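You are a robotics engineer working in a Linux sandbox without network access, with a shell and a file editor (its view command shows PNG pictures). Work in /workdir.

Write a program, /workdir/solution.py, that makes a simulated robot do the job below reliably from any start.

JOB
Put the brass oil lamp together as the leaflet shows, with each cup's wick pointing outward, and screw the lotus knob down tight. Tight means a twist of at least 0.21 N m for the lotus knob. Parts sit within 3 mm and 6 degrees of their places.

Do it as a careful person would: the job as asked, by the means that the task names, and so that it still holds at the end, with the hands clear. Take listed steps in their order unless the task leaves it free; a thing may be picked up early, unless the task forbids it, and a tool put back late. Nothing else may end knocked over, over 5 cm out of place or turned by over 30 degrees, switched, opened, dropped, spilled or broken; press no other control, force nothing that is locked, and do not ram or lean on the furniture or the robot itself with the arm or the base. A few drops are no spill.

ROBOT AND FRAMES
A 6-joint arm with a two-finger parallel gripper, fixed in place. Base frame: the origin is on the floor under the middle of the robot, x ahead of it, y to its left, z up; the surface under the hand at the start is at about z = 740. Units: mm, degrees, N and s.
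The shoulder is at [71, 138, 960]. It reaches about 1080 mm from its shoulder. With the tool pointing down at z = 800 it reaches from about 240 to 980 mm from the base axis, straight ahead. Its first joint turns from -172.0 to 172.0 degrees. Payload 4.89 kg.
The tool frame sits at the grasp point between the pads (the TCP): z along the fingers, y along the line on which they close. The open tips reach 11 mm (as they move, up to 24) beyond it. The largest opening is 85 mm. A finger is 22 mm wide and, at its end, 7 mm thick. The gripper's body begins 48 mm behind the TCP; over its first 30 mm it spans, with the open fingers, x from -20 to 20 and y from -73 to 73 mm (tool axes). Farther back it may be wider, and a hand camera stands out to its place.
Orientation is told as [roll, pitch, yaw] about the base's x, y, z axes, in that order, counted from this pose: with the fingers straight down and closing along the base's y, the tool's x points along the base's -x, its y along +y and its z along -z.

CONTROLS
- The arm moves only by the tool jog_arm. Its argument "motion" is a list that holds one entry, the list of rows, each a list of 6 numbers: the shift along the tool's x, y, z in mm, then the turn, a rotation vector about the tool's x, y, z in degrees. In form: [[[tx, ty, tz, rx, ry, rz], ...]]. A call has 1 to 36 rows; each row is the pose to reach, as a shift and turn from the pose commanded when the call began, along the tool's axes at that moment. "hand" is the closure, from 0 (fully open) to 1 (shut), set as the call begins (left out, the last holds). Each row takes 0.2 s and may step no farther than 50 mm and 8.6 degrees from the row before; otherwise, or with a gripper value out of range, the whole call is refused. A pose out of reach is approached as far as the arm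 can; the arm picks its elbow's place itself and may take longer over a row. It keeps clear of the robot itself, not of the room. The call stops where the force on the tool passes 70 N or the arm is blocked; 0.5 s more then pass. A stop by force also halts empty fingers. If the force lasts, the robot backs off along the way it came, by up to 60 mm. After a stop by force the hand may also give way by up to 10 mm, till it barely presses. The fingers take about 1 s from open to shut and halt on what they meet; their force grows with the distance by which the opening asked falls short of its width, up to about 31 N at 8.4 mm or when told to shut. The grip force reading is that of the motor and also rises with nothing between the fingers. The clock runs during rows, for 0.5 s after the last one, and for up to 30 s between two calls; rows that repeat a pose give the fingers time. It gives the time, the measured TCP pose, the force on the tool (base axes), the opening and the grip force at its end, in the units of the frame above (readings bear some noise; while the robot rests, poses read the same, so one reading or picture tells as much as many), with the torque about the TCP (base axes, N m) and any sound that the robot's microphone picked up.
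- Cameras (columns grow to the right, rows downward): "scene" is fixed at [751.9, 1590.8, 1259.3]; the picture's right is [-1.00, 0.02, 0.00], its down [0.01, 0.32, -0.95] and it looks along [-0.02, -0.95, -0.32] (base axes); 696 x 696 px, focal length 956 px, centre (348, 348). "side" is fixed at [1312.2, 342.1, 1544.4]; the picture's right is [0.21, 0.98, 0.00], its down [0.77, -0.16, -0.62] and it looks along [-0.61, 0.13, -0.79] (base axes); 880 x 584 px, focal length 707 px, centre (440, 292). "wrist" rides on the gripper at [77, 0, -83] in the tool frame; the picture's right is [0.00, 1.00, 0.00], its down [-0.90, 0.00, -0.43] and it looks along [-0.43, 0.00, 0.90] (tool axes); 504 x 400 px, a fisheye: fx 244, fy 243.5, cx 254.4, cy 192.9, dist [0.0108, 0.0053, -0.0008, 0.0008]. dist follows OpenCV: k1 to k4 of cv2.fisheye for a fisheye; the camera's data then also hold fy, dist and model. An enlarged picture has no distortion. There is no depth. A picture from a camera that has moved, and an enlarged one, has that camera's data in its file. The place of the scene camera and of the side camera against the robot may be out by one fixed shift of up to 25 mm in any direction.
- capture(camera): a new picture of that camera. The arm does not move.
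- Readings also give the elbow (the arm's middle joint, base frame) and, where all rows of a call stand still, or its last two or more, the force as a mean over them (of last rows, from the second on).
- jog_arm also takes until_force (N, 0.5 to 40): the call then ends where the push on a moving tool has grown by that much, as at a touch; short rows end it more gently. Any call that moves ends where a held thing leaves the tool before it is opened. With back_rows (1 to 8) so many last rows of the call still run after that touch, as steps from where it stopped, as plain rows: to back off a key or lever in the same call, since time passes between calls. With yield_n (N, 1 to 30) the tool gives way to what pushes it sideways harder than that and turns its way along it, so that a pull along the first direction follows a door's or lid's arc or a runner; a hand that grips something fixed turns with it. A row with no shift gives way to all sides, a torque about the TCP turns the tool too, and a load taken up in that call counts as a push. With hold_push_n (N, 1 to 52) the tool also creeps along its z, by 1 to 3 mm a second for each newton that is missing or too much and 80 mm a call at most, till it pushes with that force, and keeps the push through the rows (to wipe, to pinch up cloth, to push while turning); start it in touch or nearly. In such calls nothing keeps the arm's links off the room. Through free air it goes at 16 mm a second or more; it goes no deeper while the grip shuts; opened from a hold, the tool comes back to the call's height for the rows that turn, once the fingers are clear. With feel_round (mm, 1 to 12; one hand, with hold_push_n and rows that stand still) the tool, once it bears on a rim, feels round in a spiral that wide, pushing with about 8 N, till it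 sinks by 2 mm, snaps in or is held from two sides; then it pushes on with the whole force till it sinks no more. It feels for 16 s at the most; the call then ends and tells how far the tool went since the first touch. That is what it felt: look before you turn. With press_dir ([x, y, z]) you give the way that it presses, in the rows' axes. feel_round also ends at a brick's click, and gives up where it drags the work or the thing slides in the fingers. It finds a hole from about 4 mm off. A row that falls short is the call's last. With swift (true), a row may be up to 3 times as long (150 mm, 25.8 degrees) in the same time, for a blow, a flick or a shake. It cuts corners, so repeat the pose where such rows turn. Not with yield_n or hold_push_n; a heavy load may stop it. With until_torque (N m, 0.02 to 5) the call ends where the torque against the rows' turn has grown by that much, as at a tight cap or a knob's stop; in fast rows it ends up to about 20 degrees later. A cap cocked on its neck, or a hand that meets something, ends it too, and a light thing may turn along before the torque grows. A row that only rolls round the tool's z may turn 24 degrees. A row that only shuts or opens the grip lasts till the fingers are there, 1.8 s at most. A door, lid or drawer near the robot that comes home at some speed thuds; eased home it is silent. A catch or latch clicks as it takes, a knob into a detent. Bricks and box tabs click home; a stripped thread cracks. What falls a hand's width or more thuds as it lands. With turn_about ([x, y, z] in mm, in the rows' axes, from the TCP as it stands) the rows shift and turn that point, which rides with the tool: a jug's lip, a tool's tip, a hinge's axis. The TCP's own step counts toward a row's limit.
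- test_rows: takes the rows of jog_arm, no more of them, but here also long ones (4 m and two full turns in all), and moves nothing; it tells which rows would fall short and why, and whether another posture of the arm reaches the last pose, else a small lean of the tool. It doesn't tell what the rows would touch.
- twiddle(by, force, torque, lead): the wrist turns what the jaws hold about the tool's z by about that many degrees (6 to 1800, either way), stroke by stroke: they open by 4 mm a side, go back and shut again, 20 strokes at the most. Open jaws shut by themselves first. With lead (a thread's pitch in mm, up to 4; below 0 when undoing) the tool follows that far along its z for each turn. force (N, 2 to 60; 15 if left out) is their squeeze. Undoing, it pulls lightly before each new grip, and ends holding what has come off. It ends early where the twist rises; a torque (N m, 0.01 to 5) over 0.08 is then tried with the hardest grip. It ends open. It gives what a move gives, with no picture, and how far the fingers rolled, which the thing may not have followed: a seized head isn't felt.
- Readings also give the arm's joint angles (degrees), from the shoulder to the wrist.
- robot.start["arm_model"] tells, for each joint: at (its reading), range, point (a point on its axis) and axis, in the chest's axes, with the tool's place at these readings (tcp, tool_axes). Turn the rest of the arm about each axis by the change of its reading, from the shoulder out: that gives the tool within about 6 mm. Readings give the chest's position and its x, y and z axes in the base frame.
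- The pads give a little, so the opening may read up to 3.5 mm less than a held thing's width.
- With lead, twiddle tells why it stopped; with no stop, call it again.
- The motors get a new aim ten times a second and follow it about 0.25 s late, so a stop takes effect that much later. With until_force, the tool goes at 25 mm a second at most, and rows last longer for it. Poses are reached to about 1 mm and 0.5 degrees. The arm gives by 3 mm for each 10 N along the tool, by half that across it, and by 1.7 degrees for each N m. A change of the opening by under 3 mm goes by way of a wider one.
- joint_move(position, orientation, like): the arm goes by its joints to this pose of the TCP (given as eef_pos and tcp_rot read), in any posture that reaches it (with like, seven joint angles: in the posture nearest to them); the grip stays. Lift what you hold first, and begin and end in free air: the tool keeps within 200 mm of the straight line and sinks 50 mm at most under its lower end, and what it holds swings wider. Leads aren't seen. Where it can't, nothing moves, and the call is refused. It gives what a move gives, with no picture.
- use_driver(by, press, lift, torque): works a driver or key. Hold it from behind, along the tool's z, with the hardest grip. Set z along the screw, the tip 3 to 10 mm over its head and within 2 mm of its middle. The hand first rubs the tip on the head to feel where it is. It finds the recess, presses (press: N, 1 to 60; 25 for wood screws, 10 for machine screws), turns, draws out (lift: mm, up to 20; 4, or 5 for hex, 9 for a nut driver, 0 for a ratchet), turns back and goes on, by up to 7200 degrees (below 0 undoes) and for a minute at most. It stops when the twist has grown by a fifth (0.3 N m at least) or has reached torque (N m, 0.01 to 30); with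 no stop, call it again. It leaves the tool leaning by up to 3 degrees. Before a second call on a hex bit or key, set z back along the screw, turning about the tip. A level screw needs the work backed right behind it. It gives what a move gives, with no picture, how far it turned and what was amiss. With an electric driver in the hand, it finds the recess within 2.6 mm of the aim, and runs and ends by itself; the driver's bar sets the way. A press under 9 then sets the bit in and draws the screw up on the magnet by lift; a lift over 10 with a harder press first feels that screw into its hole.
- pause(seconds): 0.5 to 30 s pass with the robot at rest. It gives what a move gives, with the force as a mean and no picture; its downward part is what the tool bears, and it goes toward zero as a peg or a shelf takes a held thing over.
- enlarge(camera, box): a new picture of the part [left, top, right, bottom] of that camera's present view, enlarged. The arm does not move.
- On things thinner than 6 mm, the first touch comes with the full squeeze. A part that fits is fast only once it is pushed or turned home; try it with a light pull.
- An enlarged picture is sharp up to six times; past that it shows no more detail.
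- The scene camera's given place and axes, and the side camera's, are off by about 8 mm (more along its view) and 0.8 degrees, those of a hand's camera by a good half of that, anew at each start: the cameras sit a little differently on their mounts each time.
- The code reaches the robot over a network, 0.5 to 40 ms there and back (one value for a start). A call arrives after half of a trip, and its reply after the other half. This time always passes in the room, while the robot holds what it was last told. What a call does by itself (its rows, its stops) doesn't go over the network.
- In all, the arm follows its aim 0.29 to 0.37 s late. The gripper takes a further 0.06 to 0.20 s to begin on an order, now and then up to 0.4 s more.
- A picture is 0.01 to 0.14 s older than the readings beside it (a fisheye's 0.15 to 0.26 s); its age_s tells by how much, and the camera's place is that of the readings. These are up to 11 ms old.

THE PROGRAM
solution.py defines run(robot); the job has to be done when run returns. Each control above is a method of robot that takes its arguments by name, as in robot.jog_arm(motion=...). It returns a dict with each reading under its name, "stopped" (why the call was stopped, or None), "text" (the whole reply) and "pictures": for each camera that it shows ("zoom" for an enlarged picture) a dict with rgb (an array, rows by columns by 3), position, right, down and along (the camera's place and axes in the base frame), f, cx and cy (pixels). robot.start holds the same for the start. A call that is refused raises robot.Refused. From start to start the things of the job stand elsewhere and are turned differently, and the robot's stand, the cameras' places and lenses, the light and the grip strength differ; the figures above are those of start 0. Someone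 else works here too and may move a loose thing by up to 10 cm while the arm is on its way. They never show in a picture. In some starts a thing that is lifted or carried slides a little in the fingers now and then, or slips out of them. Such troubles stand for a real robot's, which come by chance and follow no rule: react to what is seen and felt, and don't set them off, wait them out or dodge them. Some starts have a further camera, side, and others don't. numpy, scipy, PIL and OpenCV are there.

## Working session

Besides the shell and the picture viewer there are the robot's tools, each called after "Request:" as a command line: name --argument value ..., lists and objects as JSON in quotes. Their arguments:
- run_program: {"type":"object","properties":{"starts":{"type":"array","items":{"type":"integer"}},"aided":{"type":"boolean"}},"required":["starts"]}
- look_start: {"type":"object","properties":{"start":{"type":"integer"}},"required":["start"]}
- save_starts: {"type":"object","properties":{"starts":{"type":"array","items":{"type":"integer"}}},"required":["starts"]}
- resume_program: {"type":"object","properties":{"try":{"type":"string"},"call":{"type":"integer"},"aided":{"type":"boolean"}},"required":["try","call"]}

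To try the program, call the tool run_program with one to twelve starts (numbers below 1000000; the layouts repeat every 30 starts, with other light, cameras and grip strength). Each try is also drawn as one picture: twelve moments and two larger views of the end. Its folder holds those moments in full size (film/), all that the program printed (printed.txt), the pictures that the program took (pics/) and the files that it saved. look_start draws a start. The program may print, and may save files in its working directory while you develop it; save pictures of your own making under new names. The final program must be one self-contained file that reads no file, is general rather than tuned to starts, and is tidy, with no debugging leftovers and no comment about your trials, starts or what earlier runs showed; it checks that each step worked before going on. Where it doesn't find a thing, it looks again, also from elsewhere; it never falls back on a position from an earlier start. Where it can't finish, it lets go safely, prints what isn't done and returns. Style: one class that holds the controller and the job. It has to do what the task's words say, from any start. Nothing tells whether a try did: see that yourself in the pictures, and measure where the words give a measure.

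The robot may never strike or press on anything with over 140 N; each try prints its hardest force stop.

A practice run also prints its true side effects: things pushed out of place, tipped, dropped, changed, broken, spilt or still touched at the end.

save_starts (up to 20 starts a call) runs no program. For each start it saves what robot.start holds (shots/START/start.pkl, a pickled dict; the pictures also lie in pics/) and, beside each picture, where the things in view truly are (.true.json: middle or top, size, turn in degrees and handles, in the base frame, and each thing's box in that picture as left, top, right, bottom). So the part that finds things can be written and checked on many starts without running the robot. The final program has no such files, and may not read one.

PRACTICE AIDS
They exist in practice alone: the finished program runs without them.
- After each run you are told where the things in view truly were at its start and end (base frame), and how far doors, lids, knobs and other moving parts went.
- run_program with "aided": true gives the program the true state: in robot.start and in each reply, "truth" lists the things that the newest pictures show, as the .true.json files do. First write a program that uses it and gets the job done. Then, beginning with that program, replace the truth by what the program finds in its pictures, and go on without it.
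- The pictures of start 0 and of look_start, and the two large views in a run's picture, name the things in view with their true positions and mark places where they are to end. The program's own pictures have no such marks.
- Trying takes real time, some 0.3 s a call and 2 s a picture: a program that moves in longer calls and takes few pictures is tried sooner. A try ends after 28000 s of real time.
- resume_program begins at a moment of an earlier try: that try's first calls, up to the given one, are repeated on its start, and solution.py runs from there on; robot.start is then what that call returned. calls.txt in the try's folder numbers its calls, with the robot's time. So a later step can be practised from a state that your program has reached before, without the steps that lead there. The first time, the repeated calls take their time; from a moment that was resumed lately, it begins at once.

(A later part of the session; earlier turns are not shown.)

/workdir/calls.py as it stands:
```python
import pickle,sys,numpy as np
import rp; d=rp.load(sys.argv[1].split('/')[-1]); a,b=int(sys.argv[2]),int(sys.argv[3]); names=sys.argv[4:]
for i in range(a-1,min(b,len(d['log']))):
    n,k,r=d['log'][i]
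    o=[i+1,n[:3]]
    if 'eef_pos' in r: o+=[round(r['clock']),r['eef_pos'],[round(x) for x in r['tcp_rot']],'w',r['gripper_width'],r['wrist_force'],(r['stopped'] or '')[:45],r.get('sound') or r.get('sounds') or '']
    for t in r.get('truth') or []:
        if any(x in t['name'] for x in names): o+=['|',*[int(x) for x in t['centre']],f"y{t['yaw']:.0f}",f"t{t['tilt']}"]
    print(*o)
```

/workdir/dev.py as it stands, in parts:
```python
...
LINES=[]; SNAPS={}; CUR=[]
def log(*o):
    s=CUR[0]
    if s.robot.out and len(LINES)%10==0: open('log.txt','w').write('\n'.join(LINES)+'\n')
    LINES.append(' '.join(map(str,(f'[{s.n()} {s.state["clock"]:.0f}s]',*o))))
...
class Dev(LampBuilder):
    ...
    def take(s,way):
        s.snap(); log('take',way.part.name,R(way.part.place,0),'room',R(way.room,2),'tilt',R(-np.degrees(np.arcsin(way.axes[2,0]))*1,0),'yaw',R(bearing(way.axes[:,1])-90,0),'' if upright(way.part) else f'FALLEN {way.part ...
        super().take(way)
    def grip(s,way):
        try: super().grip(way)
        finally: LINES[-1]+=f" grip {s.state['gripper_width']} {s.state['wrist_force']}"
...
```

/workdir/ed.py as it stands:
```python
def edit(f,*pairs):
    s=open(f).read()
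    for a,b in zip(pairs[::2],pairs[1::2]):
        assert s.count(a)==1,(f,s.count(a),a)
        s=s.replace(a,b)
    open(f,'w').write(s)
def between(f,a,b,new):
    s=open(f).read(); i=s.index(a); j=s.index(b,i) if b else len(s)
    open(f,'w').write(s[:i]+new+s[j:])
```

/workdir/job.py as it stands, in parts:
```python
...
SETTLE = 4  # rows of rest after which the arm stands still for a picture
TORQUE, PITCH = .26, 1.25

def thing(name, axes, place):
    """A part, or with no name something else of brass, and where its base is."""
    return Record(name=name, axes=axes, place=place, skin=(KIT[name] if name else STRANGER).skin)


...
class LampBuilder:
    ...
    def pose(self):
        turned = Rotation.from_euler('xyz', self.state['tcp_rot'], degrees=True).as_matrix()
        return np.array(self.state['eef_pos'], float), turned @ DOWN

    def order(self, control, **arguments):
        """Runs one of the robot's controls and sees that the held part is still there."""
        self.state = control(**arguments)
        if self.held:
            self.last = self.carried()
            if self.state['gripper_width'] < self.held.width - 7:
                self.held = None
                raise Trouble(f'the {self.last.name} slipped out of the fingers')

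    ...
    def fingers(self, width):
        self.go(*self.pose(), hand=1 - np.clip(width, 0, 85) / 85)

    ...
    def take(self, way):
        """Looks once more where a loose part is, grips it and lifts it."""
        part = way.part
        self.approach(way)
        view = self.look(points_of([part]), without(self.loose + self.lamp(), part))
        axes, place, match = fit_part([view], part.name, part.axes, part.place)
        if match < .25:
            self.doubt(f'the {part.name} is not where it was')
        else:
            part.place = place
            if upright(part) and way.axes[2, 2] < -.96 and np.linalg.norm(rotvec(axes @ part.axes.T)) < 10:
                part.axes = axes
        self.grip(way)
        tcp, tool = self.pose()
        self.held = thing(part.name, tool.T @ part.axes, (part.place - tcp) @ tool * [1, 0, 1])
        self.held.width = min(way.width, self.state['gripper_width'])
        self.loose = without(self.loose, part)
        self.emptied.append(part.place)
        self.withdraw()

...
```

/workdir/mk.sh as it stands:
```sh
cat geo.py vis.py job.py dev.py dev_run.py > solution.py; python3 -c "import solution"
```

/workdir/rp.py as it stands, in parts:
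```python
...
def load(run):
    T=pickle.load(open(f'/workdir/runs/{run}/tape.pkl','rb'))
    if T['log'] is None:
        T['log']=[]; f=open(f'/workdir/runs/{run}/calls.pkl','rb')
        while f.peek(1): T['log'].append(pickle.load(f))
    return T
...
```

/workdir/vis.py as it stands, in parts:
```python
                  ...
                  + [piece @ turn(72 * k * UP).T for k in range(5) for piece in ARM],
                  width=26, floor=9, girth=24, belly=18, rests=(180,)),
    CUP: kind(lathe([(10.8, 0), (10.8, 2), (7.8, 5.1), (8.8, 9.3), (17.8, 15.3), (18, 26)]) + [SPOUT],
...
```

Request:
run_program --starts '[32,38,42,43,49,51,52]' --aided true

```text
start 32: the program ran to its end; ended at 1002 s after 430 calls; force stops 0; side effects: none; picture: runs/033_start32/film.png
truly, at the start (base frame, mm): lamp foot middle [316.0, 813.0, 855.0], turned 176.0 degrees; bell collar middle [432.0, 844.0, 752.0], turned 35.0 degrees; long stem middle [448.0, 737.0, 765.0], turned 142.0 degrees; wide ring middle [534.0, 873.0, 749.0], turned 55.0 degrees; five-armed carrier middle [503.0, 616.0, 751.0], turned 10.0 degrees; short stem middle [275.0, 510.0, 758.0], turned 124.0 degrees; top bowl middle [355.0, 662.0, 753.0], turned -101.0 degrees; small bead middle [75.0, 632.0, 747.0], turned 179.0 degrees; oil cup middle [245.0, 698.0, 754.0], turned 138.0 degrees; oil cup middle [156.0, 742.0, 754.0], turned -74.0 degrees; oil cup middle [-17.0, 789.0, 754.0], turned -80.0 degrees; oil cup middle [153.0, 611.0, 754.0], turned 99.0 degrees; oil cup middle [200.0, 832.0, 754.0], turned 0.0 degrees; lotus knob middle [44.0, 748.0, 766.0], turned 84.0 degrees; leaflet middle [272.0, 336.0, 873.0], turned 176.0 degrees
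truly, at the end (base frame, mm): lamp foot middle [316.0, 813.0, 855.0], turned 176.0 degrees; bell collar middle [316.0, 813.0, 782.0], turned 25.0 degrees; long stem middle [317.0, 814.0, 819.0], turned 142.0 degrees; wide ring middle [316.0, 813.0, 853.0], turned 56.0 degrees; five-armed carrier middle [315.0, 807.0, 873.0], turned -11.0 degrees; short stem middle [316.0, 813.0, 902.0], turned 124.0 degrees; top bowl middle [316.0, 813.0, 933.0], turned -101.0 degrees; small bead middle [317.0, 813.0, 953.0], turned 180.0 degrees; oil cup middle [378.0, 780.0, 881.0], turned -28.0 degrees; oil cup middle [287.0, 877.0, 881.0], turned 115.0 degrees; oil cup middle [304.0, 744.0, 881.0], turned -102.0 degrees; oil cup middle [368.0, 861.0, 881.0], turned 43.0 degrees; oil cup middle [246.0, 805.0, 881.0], turned -174.0 degrees; lotus knob middle [316.0, 813.0, 986.0], turned 58.0 degrees; press barrel middle [-80.0, 715.0, 768.0], turned 0.0 degrees
The lamp is built and its knob is tight.
built 13 tight True calls 430

start 38: the program ran to its end; ended at 951 s after 406 calls; force stops 0; side effects: none; picture: runs/033_start38/film.png
truly, at the start (base frame, mm): lamp foot middle [615.0, 471.0, 855.0], turned -39.0 degrees; bell collar middle [903.0, 319.0, 752.0], turned -110.0 degrees; long stem middle [828.0, 462.0, 765.0], turned 162.0 degrees; wide ring middle [804.0, 252.0, 749.0], turned -68.0 degrees; five-armed carrier middle [698.0, 155.0, 751.0], turned 138.0 degrees; short stem middle [975.0, 305.0, 758.0], turned 17.0 degrees; top bowl middle [560.0, 290.0, 753.0], turned -48.0 degrees; small bead middle [463.0, 436.0, 747.0], turned 74.0 degrees; oil cup middle [754.0, 383.0, 754.0], turned 101.0 degrees; oil cup middle [556.0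, 657.0, 754.0], turned 167.0 degrees; oil cup middle [512.0, 565.0, 754.0], turned -129.0 degrees; oil cup middle [440.0, 500.0, 754.0], turned 48.0 degrees; oil cup middle [754.0, 488.0, 754.0], turned -42.0 degrees; lotus knob middle [389.0, 539.0, 766.0], turned 122.0 degrees; leaflet middle [33.0, 542.0, 873.0], turned 135.0 degrees; star die middle [300.0, 541.0, 748.0], turned -45.0 degrees
truly, at the end (base frame, mm): lamp foot middle [615.0, 471.0, 855.0], turned -39.0 degrees; bell collar middle [615.0, 471.0, 782.0], turned -109.0 degrees; long stem middle [616.0, 471.0, 819.0], turned 162.0 degrees; wide ring middle [615.0, 471.0, 853.0], turned -59.0 degrees; five-armed carrier middle [616.0, 477.0, 873.0], turned 167.0 degrees; short stem middle [615.0, 471.0, 902.0], turned 16.0 degrees; top bowl middle [615.0, 471.0, 933.0], turned -56.0 degrees; small bead middle [615.0, 471.0, 953.0], turned 79.0 degrees; oil cup middle [632.0, 539.0, 881.0], turned 76.0 degrees; oil cup middle [562.0, 425.0, 881.0], turned -139.0 degrees; oil cup middle [642.0, 406.0, 881.0], turned -67.0 degrees; oil cup middle [686.0, 477.0, 881.0], turned 5.0 degrees; oil cup middle [555.0, 507.0, 881.0], turned 150.0 degrees; lotus knob middle [615.0, 471.0, 986.0], turned 103.0 degrees; wooden piston middle [353.0, 608.0, 776.0], turned -45.0 degrees; press barrel middle [413.0, 668.0, 768.0], turned -45.0 degrees
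The lamp is built and its knob is tight.
built 13 tight True calls 406

start 42: the program ran to its end; ended at 1294 s after 603 calls; force stops 0; side effects: none; picture: runs/033_start42/film.png
truly, at the start (base frame, mm): lamp foot middle [351.0, 677.0, 855.0], turned -168.0 degrees; bell collar middle [185.0, 732.0, 752.0], turned -2.0 degrees; long stem middle [513.0, 770.0, 765.0], turned 164.0 degrees; wide ring middle [533.0, 701.0, 749.0], turned -68.0 degrees; five-armed carrier middle [544.0, 561.0, 751.0], turned 177.0 degrees; short stem middle [597.0, 804.0, 758.0], turned 120.0 degrees; top bowl middle [336.0, 523.0, 753.0], turned 89.0 degrees; small bead middle [281.0, 798.0, 747.0], turned 9.0 degrees; oil cup middle [77.0, 850.0, 754.0], turned -5.0 degrees; oil cup middle [231.0, 562.0, 754.0], turned -93.0 degrees; oil cup middle [123.0, 486.0, 754.0], turned -99.0 degrees; oil cup middle [161.0, 636.0, 754.0], turned -144.0 degrees; oil cup middle [152.0, 559.0, 754.0], turned 132.0 degrees; lotus knob middle [447.0, 821.0, 766.0], turned -122.0 degrees; leaflet middle [-210.0, 356.0, 873.0], turned 180.0 degrees; wooden piston middle [-30.0, 630.0, 776.0], turned 0.0 degrees
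truly, at the end (base frame, mm): lamp foot middle [351.0, 677.0, 855.0], turned -168.0 degrees; bell collar middle [351.0, 677.0, 782.0], turned 37.0 degrees; long stem middle [351.0, 677.0, 819.0], turned 164.0 degrees; wide ring middle [350.0, 677.0, 853.0], turned -68.0 degrees; five-armed carrier middle [351.0, 683.0, 873.0], turned -179.0 degrees; short stem middle [351.0, 677.0, 902.0], turned 128.0 degrees; top bowl middle [351.0, 677.0, 933.0], turned 88.0 degrees; small bead middle [351.0, 677.0, 953.0], turned 9.0 degrees; oil cup middle [417.0, 700.0, 881.0], turned 21.0 degrees; oil cup middle [394.0, 621.0, 881.0], turned -53.0 degrees; oil cup middle [310.0, 619.0, 881.0], turned -125.0 degrees; oil cup middle [283.0, 697.0, 881.0], turned 162.0 degrees; oil cup middle [350.0, 748.0, 881.0], turned 90.0 degrees; lotus knob middle [351.0, 677.0, 986.0], turned -136.0 degrees; leaflet middle [400.0, 351.0, 873.0], turned -175.0 degrees; wooden piston middle [-30.0, 630.0, 776.0], turned 0.0 degrees
Trouble: the fingers did not close on the oil cup.
Trouble: the oil cup slipped out of the fingers.
The lamp is built and its knob is tight.
built 13 tight True calls 603

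start 43: the program ran to its end; ended at 1204 s after 524 calls; force stops 0; side effects: none; picture: runs/033_start43/film.png
truly, at the start (base frame, mm): lamp foot middle [357.0, 722.0, 855.0], turned -179.0 degrees; bell collar middle [634.0, 799.0, 752.0], turned -27.0 degrees; long stem middle [606.0, 680.0, 765.0], turned -101.0 degrees; wide ring middle [539.0, 862.0, 749.0], turned 88.0 degrees; five-armed carrier middle [584.0, 542.0, 751.0], turned 3.0 degrees; short stem middle [407.0, 489.0, 758.0], turned 106.0 degrees; top bowl middle [414.0, 581.0, 753.0], turned -144.0 degrees; small bead middle [475.0, 844.0, 747.0], turned 93.0 degrees; oil cup middle [482.0, 698.0, 754.0], turned 10.0 degrees; oil cup middle [220.0, 616.0, 754.0], turned -161.0 degrees; oil cup middle [196.0, 791.0, 754.0], turned 106.0 degrees; oil cup middle [261.0, 544.0, 754.0], turned 133.0 degrees; oil cup middle [472.0, 781.0, 754.0], turned 95.0 degrees; lotus knob middle [153.0, 652.0, 766.0], turned -143.0 degrees; leaflet middle [403.0, 351.0, 873.0], turned -178.0 degrees; star die middle [30.0, 545.0, 748.0], turned 0.0 degrees
truly, at the end (base frame, mm): lamp foot middle [357.0, 722.0, 855.0], turned -179.0 degrees; bell collar middle [357.0, 722.0, 782.0], turned -32.0 degrees; long stem middle [357.0, 722.0, 819.0], turned -101.0 degrees; wide ring middle [358.0, 721.0, 853.0], turned 100.0 degrees; five-armed carrier middle [357.0, 716.0, 873.0], turned -13.0 degrees; short stem middle [358.0, 722.0, 902.0], turned 112.0 degrees; top bowl middle [358.0, 722.0, 933.0], turned -131.0 degrees; small bead middle [357.0, 722.0, 953.0], turned 96.0 degrees; oil cup middle [342.0, 653.0, 881.0], turned -101.0 degrees; oil cup middle [410.0, 768.0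, 881.0], turned 43.0 degrees; oil cup middle [419.0, 686.0, 881.0], turned -30.0 degrees; oil cup middle [288.0, 715.0, 881.0], turned -175.0 degrees; oil cup middle [330.0, 786.0, 881.0], turned 113.0 degrees; lotus knob middle [357.0, 722.0, 986.0], turned -165.0 degrees; press barrel middle [20.0, 715.0, 768.0], turned 0.0 degrees; wooden piston middle [20.0, 630.0, 776.0], turned 0.0 degrees
Trouble: the top bowl slipped out of the fingers.
The lamp is built and its knob is tight.
built 13 tight True calls 524

start 49: the program ran to its end; ended at 1023 s after 464 calls; force stops 0; side effects: none; picture: runs/033_start49/film.png
truly, at the start (base frame, mm): lamp foot middle [653.0, 378.0, 855.0], turned 175.0 degrees; bell collar middle [810.0, 284.0, 752.0], turned 120.0 degrees; long stem middle [863.0, 246.0, 765.0], turned 51.0 degrees; wide ring middle [776.0, 436.0, 749.0], turned 132.0 degrees; five-armed carrier middle [716.0, 151.0, 751.0], turned -40.0 degrees; short stem middle [608.0, 225.0, 758.0], turned -150.0 degrees; top bowl middle [368.0, 439.0, 753.0], turned 21.0 degrees; small bead middle [723.0, 523.0, 747.0], turned -93.0 degrees; oil cup middle [559.0, 691.0, 754.0], turned 10.0 degrees; oil cup middle [626.0, 614.0, 754.0], turned 89.0 degrees; oil cup middle [888.0, 341.0, 754.0], turned 171.0 degrees; oil cup middle [499.0, 473.0, 754.0], turned 81.0 degrees; oil cup middle [502.0, 318.0, 754.0], turned 54.0 degrees; lotus knob middle [496.0, 661.0, 766.0], turned 25.0 degrees; leaflet middle [33.0, 542.0, 873.0], turned 135.0 degrees; star die middle [301.0, 541.0, 748.0], turned -45.0 degrees
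truly, at the end (base frame, mm): lamp foot middle [654.0, 378.0, 855.0], turned 175.0 degrees; bell collar middle [654.0, 378.0, 782.0], turned 113.0 degrees; long stem middle [654.0, 378.0, 819.0], turned 51.0 degrees; wide ring middle [654.0, 377.0, 853.0], turned 133.0 degrees; five-armed carrier middle [649.0, 374.0, 873.0], turned -58.0 degrees; short stem middle [654.0, 378.0, 902.0], turned -152.0 degrees; top bowl middle [654.0, 377.0, 933.0], turned 22.0 degrees; small bead middle [654.0, 377.0, 953.0], turned -93.0 degrees; oil cup middle [724.0, 372.0, 881.0], turned -4.0 degrees; oil cup middle [680.0, 442.0, 881.0], turned 67.0 degrees; oil cup middle [594.0, 339.0, 881.0], turned -147.0 degrees; oil cup middle [600.0, 422.0, 881.0], turned 140.0 degrees; oil cup middle [671.0, 309.0, 881.0], turned -77.0 degrees; lotus knob middle [654.0, 378.0, 986.0], turned 4.0 degrees; leaflet middle [455.0, 100.0, 873.0], turned 130.0 degrees; wooden piston middle [354.0, 608.0, 776.0], turned -45.0 degrees
Trouble: the wide ring is not on the lamp.
The lamp is built and its knob is tight.
built 13 tight True calls 464

start 51: the program ran to its end; ended at 1047 s after 605 calls; force stops 0; side effects: lamp knop on the floor; picture: runs/033_start51/film.png
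truly, at the start (base frame, mm): lamp foot middle [539.0, -502.0, 855.0], turned 136.0 degrees; bell collar middle [471.0, -338.0, 752.0], turned -1.0 degrees; long stem middle [555.0, -236.0, 765.0], turned 128.0 degrees; wide ring middle [594.0, -181.0, 749.0], turned 98.0 degrees; five-armed carrier middle [689.0, -346.0, 751.0], turned -3.0 degrees; short stem middle [398.0, -401.0, 758.0], turned 0.0 degrees; top bowl middle [681.0, -564.0, 753.0], turned 48.0 degrees; small bead middle [537.0, -732.0, 747.0], turned -122.0 degrees; oil cup middle [400.0, -713.0, 754.0], turned 130.0 degrees; oil cup middle [216.0, -530.0, 754.0], turned -66.0 degrees; oil cup middle [637.0, -633.0, 754.0], turned 152.0 degrees; oil cup middle [324.0, -656.0, 754.0], turned -172.0 degrees; oil cup middle [454.0, -653.0, 754.0], turned -43.0 degrees; lotus knob middle [302.0, -456.0, 766.0], turned -81.0 degrees; brass die middle [180.0, -661.0, 748.0], turned 45.0 degrees; press barrel middle [251.0, -718.0, 768.0], turned 45.0 degrees
truly, at the end (base frame, mm): lamp foot middle [539.0, -502.0, 855.0], turned 136.0 degrees; bell collar middle [539.0, -503.0, 782.0], turned -1.0 degrees; long stem middle [539.0, -501.0, 819.0], turned 124.0 degrees; wide ring middle [-448.0, -1205.0, 9.0], turned 119.0 degrees; five-armed carrier middle [689.0, -346.0, 751.0], turned -3.0 degrees; short stem middle [398.0, -401.0, 758.0], turned 0.0 degrees; top bowl middle [681.0, -564.0, 753.0], turned 48.0 degrees; small bead middle [537.0, -732.0, 747.0], turned -122.0 degrees; oil cup middle [400.0, -713.0, 754.0], turned 130.0 degrees; oil cup middle [216.0, -530.0, 754.0], turned -66.0 degrees; oil cup middle [637.0, -633.0, 754.0], turned 152.0 degrees; oil cup middle [324.0, -656.0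, 754.0], turned -172.0 degrees; oil cup middle [454.0, -653.0, 754.0], turned -43.0 degrees; lotus knob middle [302.0, -456.0, 766.0], turned -81.0 degrees; press barrel middle [251.0, -718.0, 768.0], turned 45.0 degrees; brass die middle [180.0, -661.0, 748.0], turned 45.0 degrees
Trouble: the wide ring slipped out of the fingers.
Trouble: the wide ring was not found.
Trouble: the arm fell short.
Trouble: the wide ring was not found.
Trouble: the wide ring was not found.
Trouble: the wide ring was not found.
Not done: wide ring, five-armed carrier, oil cup, oil cup, oil cup, oil cup, oil cup, short stem, top bowl, small bead, lotus knob, tightening the knob
built 2 tight False calls 605

start 52: the program ran to its end; ended at 1046 s after 462 calls; force stops 0; side effects: none; picture: runs/033_start52/film.png
truly, at the start (base frame, mm): lamp foot middle [799.0, 86.0, 855.0], turned 44.0 degrees; bell collar middle [936.0, 259.0, 752.0], turned 157.0 degrees; long stem middle [842.0, 261.0, 765.0], turned -100.0 degrees; wide ring middle [869.0, 334.0, 749.0], turned 66.0 degrees; five-armed carrier middle [1058.0, 162.0, 751.0], turned 166.0 degrees; short stem middle [912.0, 120.0, 758.0], turned -159.0 degrees; top bowl middle [880.0, -64.0, 753.0], turned -106.0 degrees; small bead middle [629.0, 49.0, 747.0], turned -100.0 degrees; oil cup middle [675.0, -128.0, 754.0], turned 150.0 degrees; oil cup middle [662.0, -17.0, 754.0], turned -49.0 degrees; oil cup middle [886.0, 203.0, 754.0], turned 8.0 degrees; oil cup middle [822.0, -146.0, 754.0], turned 93.0 degrees; oil cup middle [718.0, -226.0, 754.0], turned -40.0 degrees; lotus knob middle [699.0, 32.0, 766.0], turned 63.0 degrees; press stand middle [428.0, -301.0, 837.0], turned -135.0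 degrees; wooden piston middle [594.0, -212.0, 776.0], turned 45.0 degrees
truly, at the end (base frame, mm): lamp foot middle [799.0, 86.0, 855.0], turned 44.0 degrees; bell collar middle [799.0, 86.0, 782.0], turned 157.0 degrees; long stem middle [799.0, 87.0, 819.0], turned -83.0 degrees; wide ring middle [799.0, 87.0, 853.0], turned 66.0 degrees; five-armed carrier middle [803.0, 90.0, 873.0], turned 133.0 degrees; short stem middle [799.0, 86.0, 902.0], turned -156.0 degrees; top bowl middle [799.0, 86.0, 933.0], turned -106.0 degrees; small bead middle [799.0, 86.0, 953.0], turned -101.0 degrees; oil cup middle [768.0, 150.0, 881.0], turned 114.0 degrees; oil cup middle [785.0, 17.0, 881.0], turned -100.0 degrees; oil cup middle [729.0, 77.0, 881.0], turned -173.0 degrees; oil cup middle [860.0, 52.0, 881.0], turned -30.0 degrees; oil cup middle [850.0, 134.0, 881.0], turned 44.0 degrees; lotus knob middle [799.0, 86.0, 986.0], turned 170.0 degrees; press barrel middle [534.0, -152.0, 768.0], turned 45.0 degrees
The lamp is built and its knob is tight.
built 13 tight True calls 462
```

```bash
cd /workdir
cat > t48.py <<'E'
"""for each slip: where it was let go and where it came to rest"""
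import rp,sys,numpy as np,re
for run in sys.argv[1:]:
    L=open(f'runs/{run}/log.txt').read().splitlines(); T=None; seen=set()
    for l in L:
        if 'TROUBLE' in l:
            n=int(l[1:].split()[0])
            if T is None: T=rp.load(run)
            nm,k,r=T['log'][n-1]
            if r.get('gripper_width',99)>15: continue
            ms=[x for x in L if ' take ' in x and int(x[1:].split()[0])<n]; t=ms[-1]
            name=re.search(r'take (.*?) \[',t).group(1)
            prev=[x[2] for x in T['log'][:n-1] if 'eef_pos' in x[2]][-1]
            after=[q for x in T['log'][n:n+25] for q in (x[2].get('truth') or []) if q['name']==name]
            rest={tuple(q['centre']):q['tilt'] for q in after[-12:]}
            print(run,n,name,'from',np.round(prev['eef_pos']),'at',np.round(r['eef_pos']),(r['stopped'] or '')[:18],'rest',[(c,t) for c,t in rest.items() if c[2]!=881 and (name!='oil cup' or t or True)][:5])
E
python3 t48.py 024_start1 025_start5 031_start27 032_start34 033_start42 033_start43 033_start51; grep -B12 -A6 "not on the lamp" runs/033_start49/log.txt | cut -c1-200
```

```text
024_start1 300 oil cup from [282. 684. 847.] at [385. 684. 806.] stopped in row 11: rest [((-7.0, 563.0, 754.0), 0), ((455.0, 663.0, 754.0), 0), ((246.0, 915.0, 754.0), 0), ((170.0, 679.0, 754.0), 0), ((-63.0, 814.0, 754.0), 0)]
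025_start5 351 oil cup from [195. 877. 773.] at [194. 877. 832.]  rest [((139.0, 559.0, 754.0), 0), ((334.0, 786.0, 880.0), 4), ((136.0, 837.0, 751.0), 69), ((390.0, 847.0, 877.0), 4), ((465.0, 812.0, 880.0), 4)]
031_start27 311 oil cup from [ 56. 765. 968.] at [ 67. 748. 968.] stopped in row 13: rest [((-131.0, 1364.0, 20.0), 65)]
032_start34 373 small bead from [ 83. 566. 767.] at [ 82. 563. 825.]  rest [((137.0, 552.0, 747.0), 180)]
033_start42 208 oil cup from [156. 554. 774.] at [156. 554. 774.]  rest [((161.0, 636.0, 754.0), 0), ((66.0, 582.0, 754.0), 0), ((77.0, 850.0, 754.0), 0), ((231.0, 562.0, 754.0), 0), ((123.0, 486.0, 754.0), 0)]
033_start42 331 oil cup from [165. 640. 836.] at [255. 683. 932.] stopped in row 6:  rest [((218.0, 590.0, 753.0), 66), ((351.0, 748.0, 879.0), 2), ((418.0, 700.0, 878.0), 2), ((233.0, 559.0, 754.0), 0), ((123.0, 486.0, 754.0), 0)]
033_start43 378 top bowl from [414. 581. 779.] at [414. 580. 837.]  rest [((404.0, 572.0, 753.0), 0)]
[150 266s] put long stem [654.0, 378.0, 794.0] 176.0 lamp[0.1,-0.2,0.0]r0.0m0.82
[157 277s] enter miss [-0.1, 0.1, 0.2] [1.1, -0.4, -1.7] 
[158 285s] put miss [0.5, 0.6, 1.2] [-0.2, -1.2, -1.3] 
[159 287s] put miss [-0.1, -0.1, 0.4] [-0.4, 0.2, 1.5] 
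[161 290s] rod foot[0.3,-0.0,0.0]m0.90 ON long stem (0, 794.0)
[163 293s] take wide ring [776.0, 436.0, 740.0] room 1.0 tilt -28.0 yaw -48.0 
[165 301s] seen [-0.21, -0.2, 0.0] 0.99 dyaw 0.0 grip 40.0 [0.4, 0.2, 0.4]
[169 309s] put wide ring [654.0, 378.0, 844.0] 126.0 lamp[-0.2,0.1,0.0]r0.0m0.98
[175 318s] enter miss [-0.4, 0.1, -0.4] [0.2, -0.1, -1.8] 
[176 324s] put miss [0.1, 0.2, 1.6] [-2.2, 0.6, -1.3] 
[177 326s] put miss [-0.2, -0.5, 0.4] [-1.5, 1.2, 1.4] 
[179 329s] rod foot[0.2,-0.0,0.0]m0.82
[181 334s] TROUBLE [((2, 'the wide ring is not on the lamp'), 1)] None
[182 337s] stock begins foot[-0.6,0.1,0.0]m0.71
[202 371s] rod foot[0.1,-0.2,0.0]m0.86 ON wide ring (0, 844.0)
[204 375s] pegs
[236 406s] stock 13 missing []
[236 406s] take five-armed carrier [720.0, 156.0, 740.0] room 1.0 tilt 20.0 yaw -30.0 
[238 419s] seen [0.16, 0.24, 0.0] 0.81 dyaw 0.1 grip 25.9 [0.0, 0.2, 0.3]
```

```bash
cd /workdir && grep -B8 -A1 "TROUBLE" runs/033_start51/log.txt | head -14 | cut -c1-200; n=$(grep -m1 TROUBLE runs/033_start51/log.txt | sed 's/\[\([0-9]*\).*/\1/'); python3 calls.py runs/033_start51 $((n-6)) $((n+2)) "wide ring"; grep "fell short" runs/033_start51/log.txt | head -1 | cut -c1-250; grep -H "slipped" runs/0{19,2}*/printed.txt runs/03*/printed.txt | cut -d: -f1,3 | sed 's/runs.//; s/.printed.txt//; s/slipped.*//' | tr '\n' ';'
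```

```text
[144 251s] seen [0.53, 0.02, 0.0] 0.77 dyaw 0.0 grip 23.7 [-0.2, -0.7, 0.9]
[148 259s] put long stem [539.0, -502.0, 794.0] 176.0 lamp[-0.1,-0.1,0.0]r0.0m0.95
[155 270s] enter miss [0.3, 0.1, -0.1] [0.7, 0.4, -1.3] 
[156 278s] put miss [0.2, 0.0, 0.1] [0.6, 3.4, 0.5] 
[157 279s] put miss [0.3, -0.3, 5.0] [1.4, 3.5, -3.4] STOP
[159 283s] rod foot[-0.1,-0.0,0.0]m0.93 ON long stem (0, 794.0)
[161 285s] take wide ring [594.0, -181.0, 740.0] room 1.0 tilt -28.0 yaw 12.0 
[163 292s] seen [0.24, 0.47, 0.0] 0.94 dyaw 0.0 grip 39.3 [0.5, 0.2, 0.7]
[167 300s] TROUBLE [((2, 'the wide ring slipped out of the fingers'), 1)] None
[170 304s] stock begins foot[0.2,-0.0,0.0]m0.77
[190 339s] rod
[190 339s] pegs
[235 393s] tumbled wide ring 4 [255.3, -711.5, 731.7] tilt 14.0 m 0.23 ([-448.0, -1205.0, 9.0], 0)
[245 414s] tumbled wide ring 4 [311.7, -776.7, 738.5] tilt 6.0 m 0.18 ([-448.0, -1205.0, 9.0], 0)
161 enl | 594 -181 749 y98 t0
162 jog 292 [597.2, -181.3, 827.4] [0, 28, 12] w 54.2 [-0.6, -0.8, -0.2]   | 594 -181 749 y98 t0
163 enl | 594 -181 749 y98 t0
164 jog 296 [599.7, -178.7, 771.2] [0, 28, 12] w 54.2 [-0.1, 0.2, 0.1]   | 594 -181 749 y98 t0
165 jog 297 [598.1, -180.2, 766.0] [0, 28, 12] w 54.2 [0.2, -0.3, -0.6]   | 594 -181 749 y98 t0
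166 jog 298 [598.0, -180.1, 765.9] [0, 28, 12] w 39.3 [0.5, 0.2, 0.7]   | 594 -181 749 y98 t0
167 jog 300 [597.7, -180.6, 827.1] [0, 28, 12] w 25.9 [-0.1, 0.1, 1.7]   | 581 -88 702 y-128 t93
168 pau 302 [597.8, -180.7, 826.8] [0, 28, 12] w 0.3 [0.0, -0.9, -0.2]   | -448 -1205 9 y119 t1
169 jog 304 [597.8, -180.7, 826.8] [0, 28, 12] w 32.0 [-0.3, 0.0, 0.8]   | -448 -1205 9 y119 t0
[335 570s] TROUBLE [((2, 'the wide ring slipped out of the fingers'), 1), ((2, 'the wide ring was not found'), 1), ((2, 'the arm fell short'), 1)] None
024_start1: the oil cup ;024_start1: the oil cup ;025_start5: the oil cup ;031_start27: the oil cup ;032_start34: the small bead ;032_start42: the five-armed carrier ;032_start43: the five-armed carrier ;032_start43: the oil cup ;032_start51: the bell collar ;032_start51: the oil cup ;033_start42: the oil cup ;033_start43: the top bowl ;033_start51: the wide ring ;
```

```bash
cd /workdir && cat > t49.py <<'E'
import rp,sys,numpy as np,re
from scipy.spatial.transform import Rotation as Ro
for run,n,name in [('024_start1',219,'oil cup'),('024_start1',220,'oil cup'),('024_start1',300,'oil cup'),('025_start5',351,'oil cup'),('031_start27',311,'oil cup'),('032_start34',373,'small bead'),('033_start42',331,'oil cup'),('033_start43',378,'top bowl'),('033_start51',167,'wide ring')]:
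    T=rp.load(run); print(run,n,name)
    pre=[q for q in T['log'][n-2][2].get('truth') or [] if q['name']==name]
    e=np.array(T['log'][n-2][2].get('eef_pos',[0,0,0]))
    if not pre: continue
    idx=int(np.argmin([np.linalg.norm(np.array(q['centre'])-e) for q in pre])); others=[tuple(q['centre']) for i,q in enumerate(pre) if i!=idx]
    for i in range(n-2,n+2):
        r=T['log'][i][2]
        if 'eef_pos' not in r: continue
        A=Ro.from_euler('xyz',r['tcp_rot'],degrees=True).as_matrix()@np.diag([-1,1,-1]); yaw=np.arctan2(A[1,1],A[0,1]); Y=np.array([np.cos(yaw),np.sin(yaw),0]); X=np.array([Y[1],-Y[0],0])
        qs=[q for q in r['truth'] if q['name']==name and all(np.linalg.norm(np.subtract(q['centre'],o))>8 for o in others)]
        print('  ',i+1,round(r['clock'],1),'z',r['eef_pos'][2],'tilt',round(r['tcp_rot'][1]),'w',r['gripper_width'],[(int((np.array(q['centre'])-r['eef_pos'])@X),int((np.array(q['centre'])-r['eef_pos'])@Y),q['centre'][2],q['tilt']) for q in qs])
E
python3 t49.py
```

```text
024_start1 219 oil cup
   218 394.9 z 775.2 tilt 0 w 50.4 [(7, 0, 754.0, 0)]
   219 396.3 z 775.6 tilt 0 w 36.2 [(7, 0, 754.0, 0)]
   220 397.4 z 833.6 tilt 0 w 22.3 [(22, 11, 753.0, 50)]
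   221 399.9 z 833.3 tilt 0 w 0.0 [(-38, 29, 751.0, 67)]
024_start1 220 oil cup
   219 396.3 z 775.6 tilt 0 w 36.2 [(7, 0, 754.0, 0)]
   220 397.4 z 833.6 tilt 0 w 22.3 [(22, 11, 753.0, 50)]
   221 399.9 z 833.3 tilt 0 w 0.0 [(-38, 29, 751.0, 67)]
   222 401.4 z 833.3 tilt 0 w 32.2 [(-38, 29, 751.0, 67)]
024_start1 300 oil cup
   299 557.8 z 847.3 tilt 52 w 35.1 [(-12, -4, 830.0, 30)]
   300 560.4 z 805.9 tilt 61 w 0.1 [(63, 37, 754.0, 0)]
   301 562.9 z 805.9 tilt 61 w 0.1 [(63, 37, 754.0, 0)]
   302 564.4 z 805.9 tilt 61 w 32.0 [(63, 37, 754.0, 0)]
025_start5 351 oil cup
   350 673.6 z 773.3 tilt 0 w 35.7 [(-6, 0, 754.0, 0)]
   351 674.7 z 832.0 tilt 0 w 11.7 [(-1, 48, 764.0, 86)]
   352 677.2 z 832.9 tilt 0 w 0.0 [(36, 60, 751.0, 69)]
   353 678.7 z 832.9 tilt 0 w 32.2 [(36, 60, 751.0, 69)]
031_start27 311 oil cup
   310 657.6 z 967.9 tilt 20 w 35.9 [(1, -2, 945.0, 0)]
   311 660.6 z 967.6 tilt 20 w 0.0 [(61, 573, 163.0, 34)]
   312 663.1 z 967.9 tilt 20 w 0.0 [(217, 608, 20.0, 65)]
   313 664.4 z 967.9 tilt 20 w 31.8 [(217, 608, 20.0, 65)]
032_start34 373 small bead
   372 721.0 z 766.6 tilt -6 w 24.9 [(1, 0, 747.0, 0)]
   373 730.5 z 824.8 tilt -6 w 10.9 [(2, 62, 755.0, 94)]
   374 737.9 z 824.8 tilt -6 w 0.2 [(-23, 51, 747.0, 180)]
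   375 751.7 z 824.8 tilt -6 w 32.0 [(-23, 51, 747.0, 180)]
033_start42 331 oil cup
   330 615.6 z 835.9 tilt 0 w 35.9 [(6, 0, 816.0, 0)]
   331 618.5 z 932.0 tilt 0 w 0.1 [(31, 94, 753.0, 66)]
   332 621.1 z 932.0 tilt 0 w 0.1 [(31, 94, 753.0, 66)]
   333 622.6 z 932.0 tilt 0 w 32.0 [(31, 94, 753.0, 66)]
033_start43 378 top bowl
   377 761.1 z 778.9 tilt 0 w 20.9 [(0, 0, 753.0, 0)]
   378 762.2 z 837.2 tilt 0 w 2.0 [(0, 12, 753.0, 0)]
   379 764.7 z 837.0 tilt 0 w 0.0 [(0, 12, 753.0, 0)]
   380 766.2 z 837.0 tilt 0 w 32.2 [(0, 12, 753.0, 0)]
033_start51 167 wide ring
   166 298.5 z 765.9 tilt 28 w 39.3 [(-4, 0, 749.0, 0)]
   167 299.6 z 827.1 tilt 28 w 25.9 [(2, 94, 702.0, 93)]
   168 302.1 z 826.8 tilt 28 w 0.3 [(-1235, -785, 9.0, 1)]
   169 303.6 z 826.8 tilt 28 w 32.0 [(-1235, -785, 9.0, 0)]
```

```bash
cd /workdir && cp job.py old/job_033.py && python3 - <<'E'
from ed import *
edit('job.py','''            if self.state['gripper_width'] < self.held.width - 7:
''','''            if self.state['gripper_width'] < self.held.width - 2 and self.state['grasp_force'] < 3:
''','''        self.grip(way)
        tcp, tool = self.pose()
        self.held = thing(''','''        self.grip(way)
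        self.fingers(self.state['gripper_width'] - SQUEEZE)
        tcp, tool = self.pose()
        self.held = thing(''','''        self.held.width = min(way.width, self.state['gripper_width'])
''','''        self.held.width = self.state['gripper_width']
''','''TORQUE, PITCH''','''SQUEEZE = 3.5  # mm by which the fingers press on a carried part: enough to hold it, and no more
TORQUE, PITCH''')
edit('dev.py','''        super().take(way)
''','''        super().take(way); LINES[-1]+=f" held {s.state['gripper_width']} {s.state['grasp_force']}"
''')
E
sh mk.sh; python3 - <<'E'
import rp
T=rp.load('033_start43')
print([(r['gripper_width'],r['grasp_force']) for n,k,r in T['log'][120:215] if 'eef_pos' in r])
E
```

```text
[(85.4, 0.0), (85.4, 0.0), (50.4, 0.0), (50.4, 0.1), (50.4, 0.0), (50.4, 0.1), (50.4, 0.2), (35.7, 24.0), (35.7, 23.5), (35.7, 23.5), (35.7, 23.8), (35.7, 24.0), (35.7, 24.1), (35.7, 23.5), (46.7, 0.1), (46.7, 0.0), (57.5, 0.1), (57.5, 0.1), (57.5, 0.1), (57.5, 0.0), (57.5, 0.0), (40.8, 23.6), (40.8, 23.5), (40.8, 23.1), (40.8, 23.3), (40.8, 23.1), (40.8, 23.8), (40.8, 23.0), (40.8, 22.9), (40.8, 23.0), (40.8, 23.0), (40.8, 23.0), (40.8, 22.6), (52.3, 0.0), (52.3, 0.0), (52.3, 0.1), (40.5, 0.1), (40.5, 0.1), (40.5, 0.1), (25.6, 24.4), (25.6, 23.8), (25.6, 23.9), (25.6, 23.8), (25.6, 23.7), (25.6, 24.2), (25.6, 23.6), (25.6, 24.4), (25.6, 23.8), (36.6, 0.1), (36.6, 0.0), (36.6, 0.1), (54.0, 0.0), (54.0, 0.0), (54.0, 0.0), (39.2, 23.2), (39.2, 23.1), (39.2, 23.3), (39.2, 23.9), (39.2, 23.4), (39.2, 23.3), (39.2, 24.1), (37.2, 23.8), (37.2, 23.4), (48.4, 0.0), (48.4, 0.0), (48.4, 0.0), (40.8, 0.1), (40.1, 0.0), (40.1, 0.0), (25.8, 23.8), (25.8, 23.7), (23.5, 23.6), (22.2, 24.0), (22.2, 23.7), (22.2, 23.3), (22.2, 23.9), (22.2, 24.1), (22.2, 23.7), (33.1, 0.1)]
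```

```bash
cd /workdir && python3 - <<'E'
from ed import *
edit('job.py','''self.fingers(self.state['gripper_width'] - SQUEEZE)''','''self.fingers(min(way.width, self.state['gripper_width']) - SQUEEZE)''','SQUEEZE = 3.5','SQUEEZE = 4')
edit('vis.py','width=26, floor=9, girth=24','width=24, floor=9, girth=24')
E
sh mk.sh
```

```text
(no output)
```

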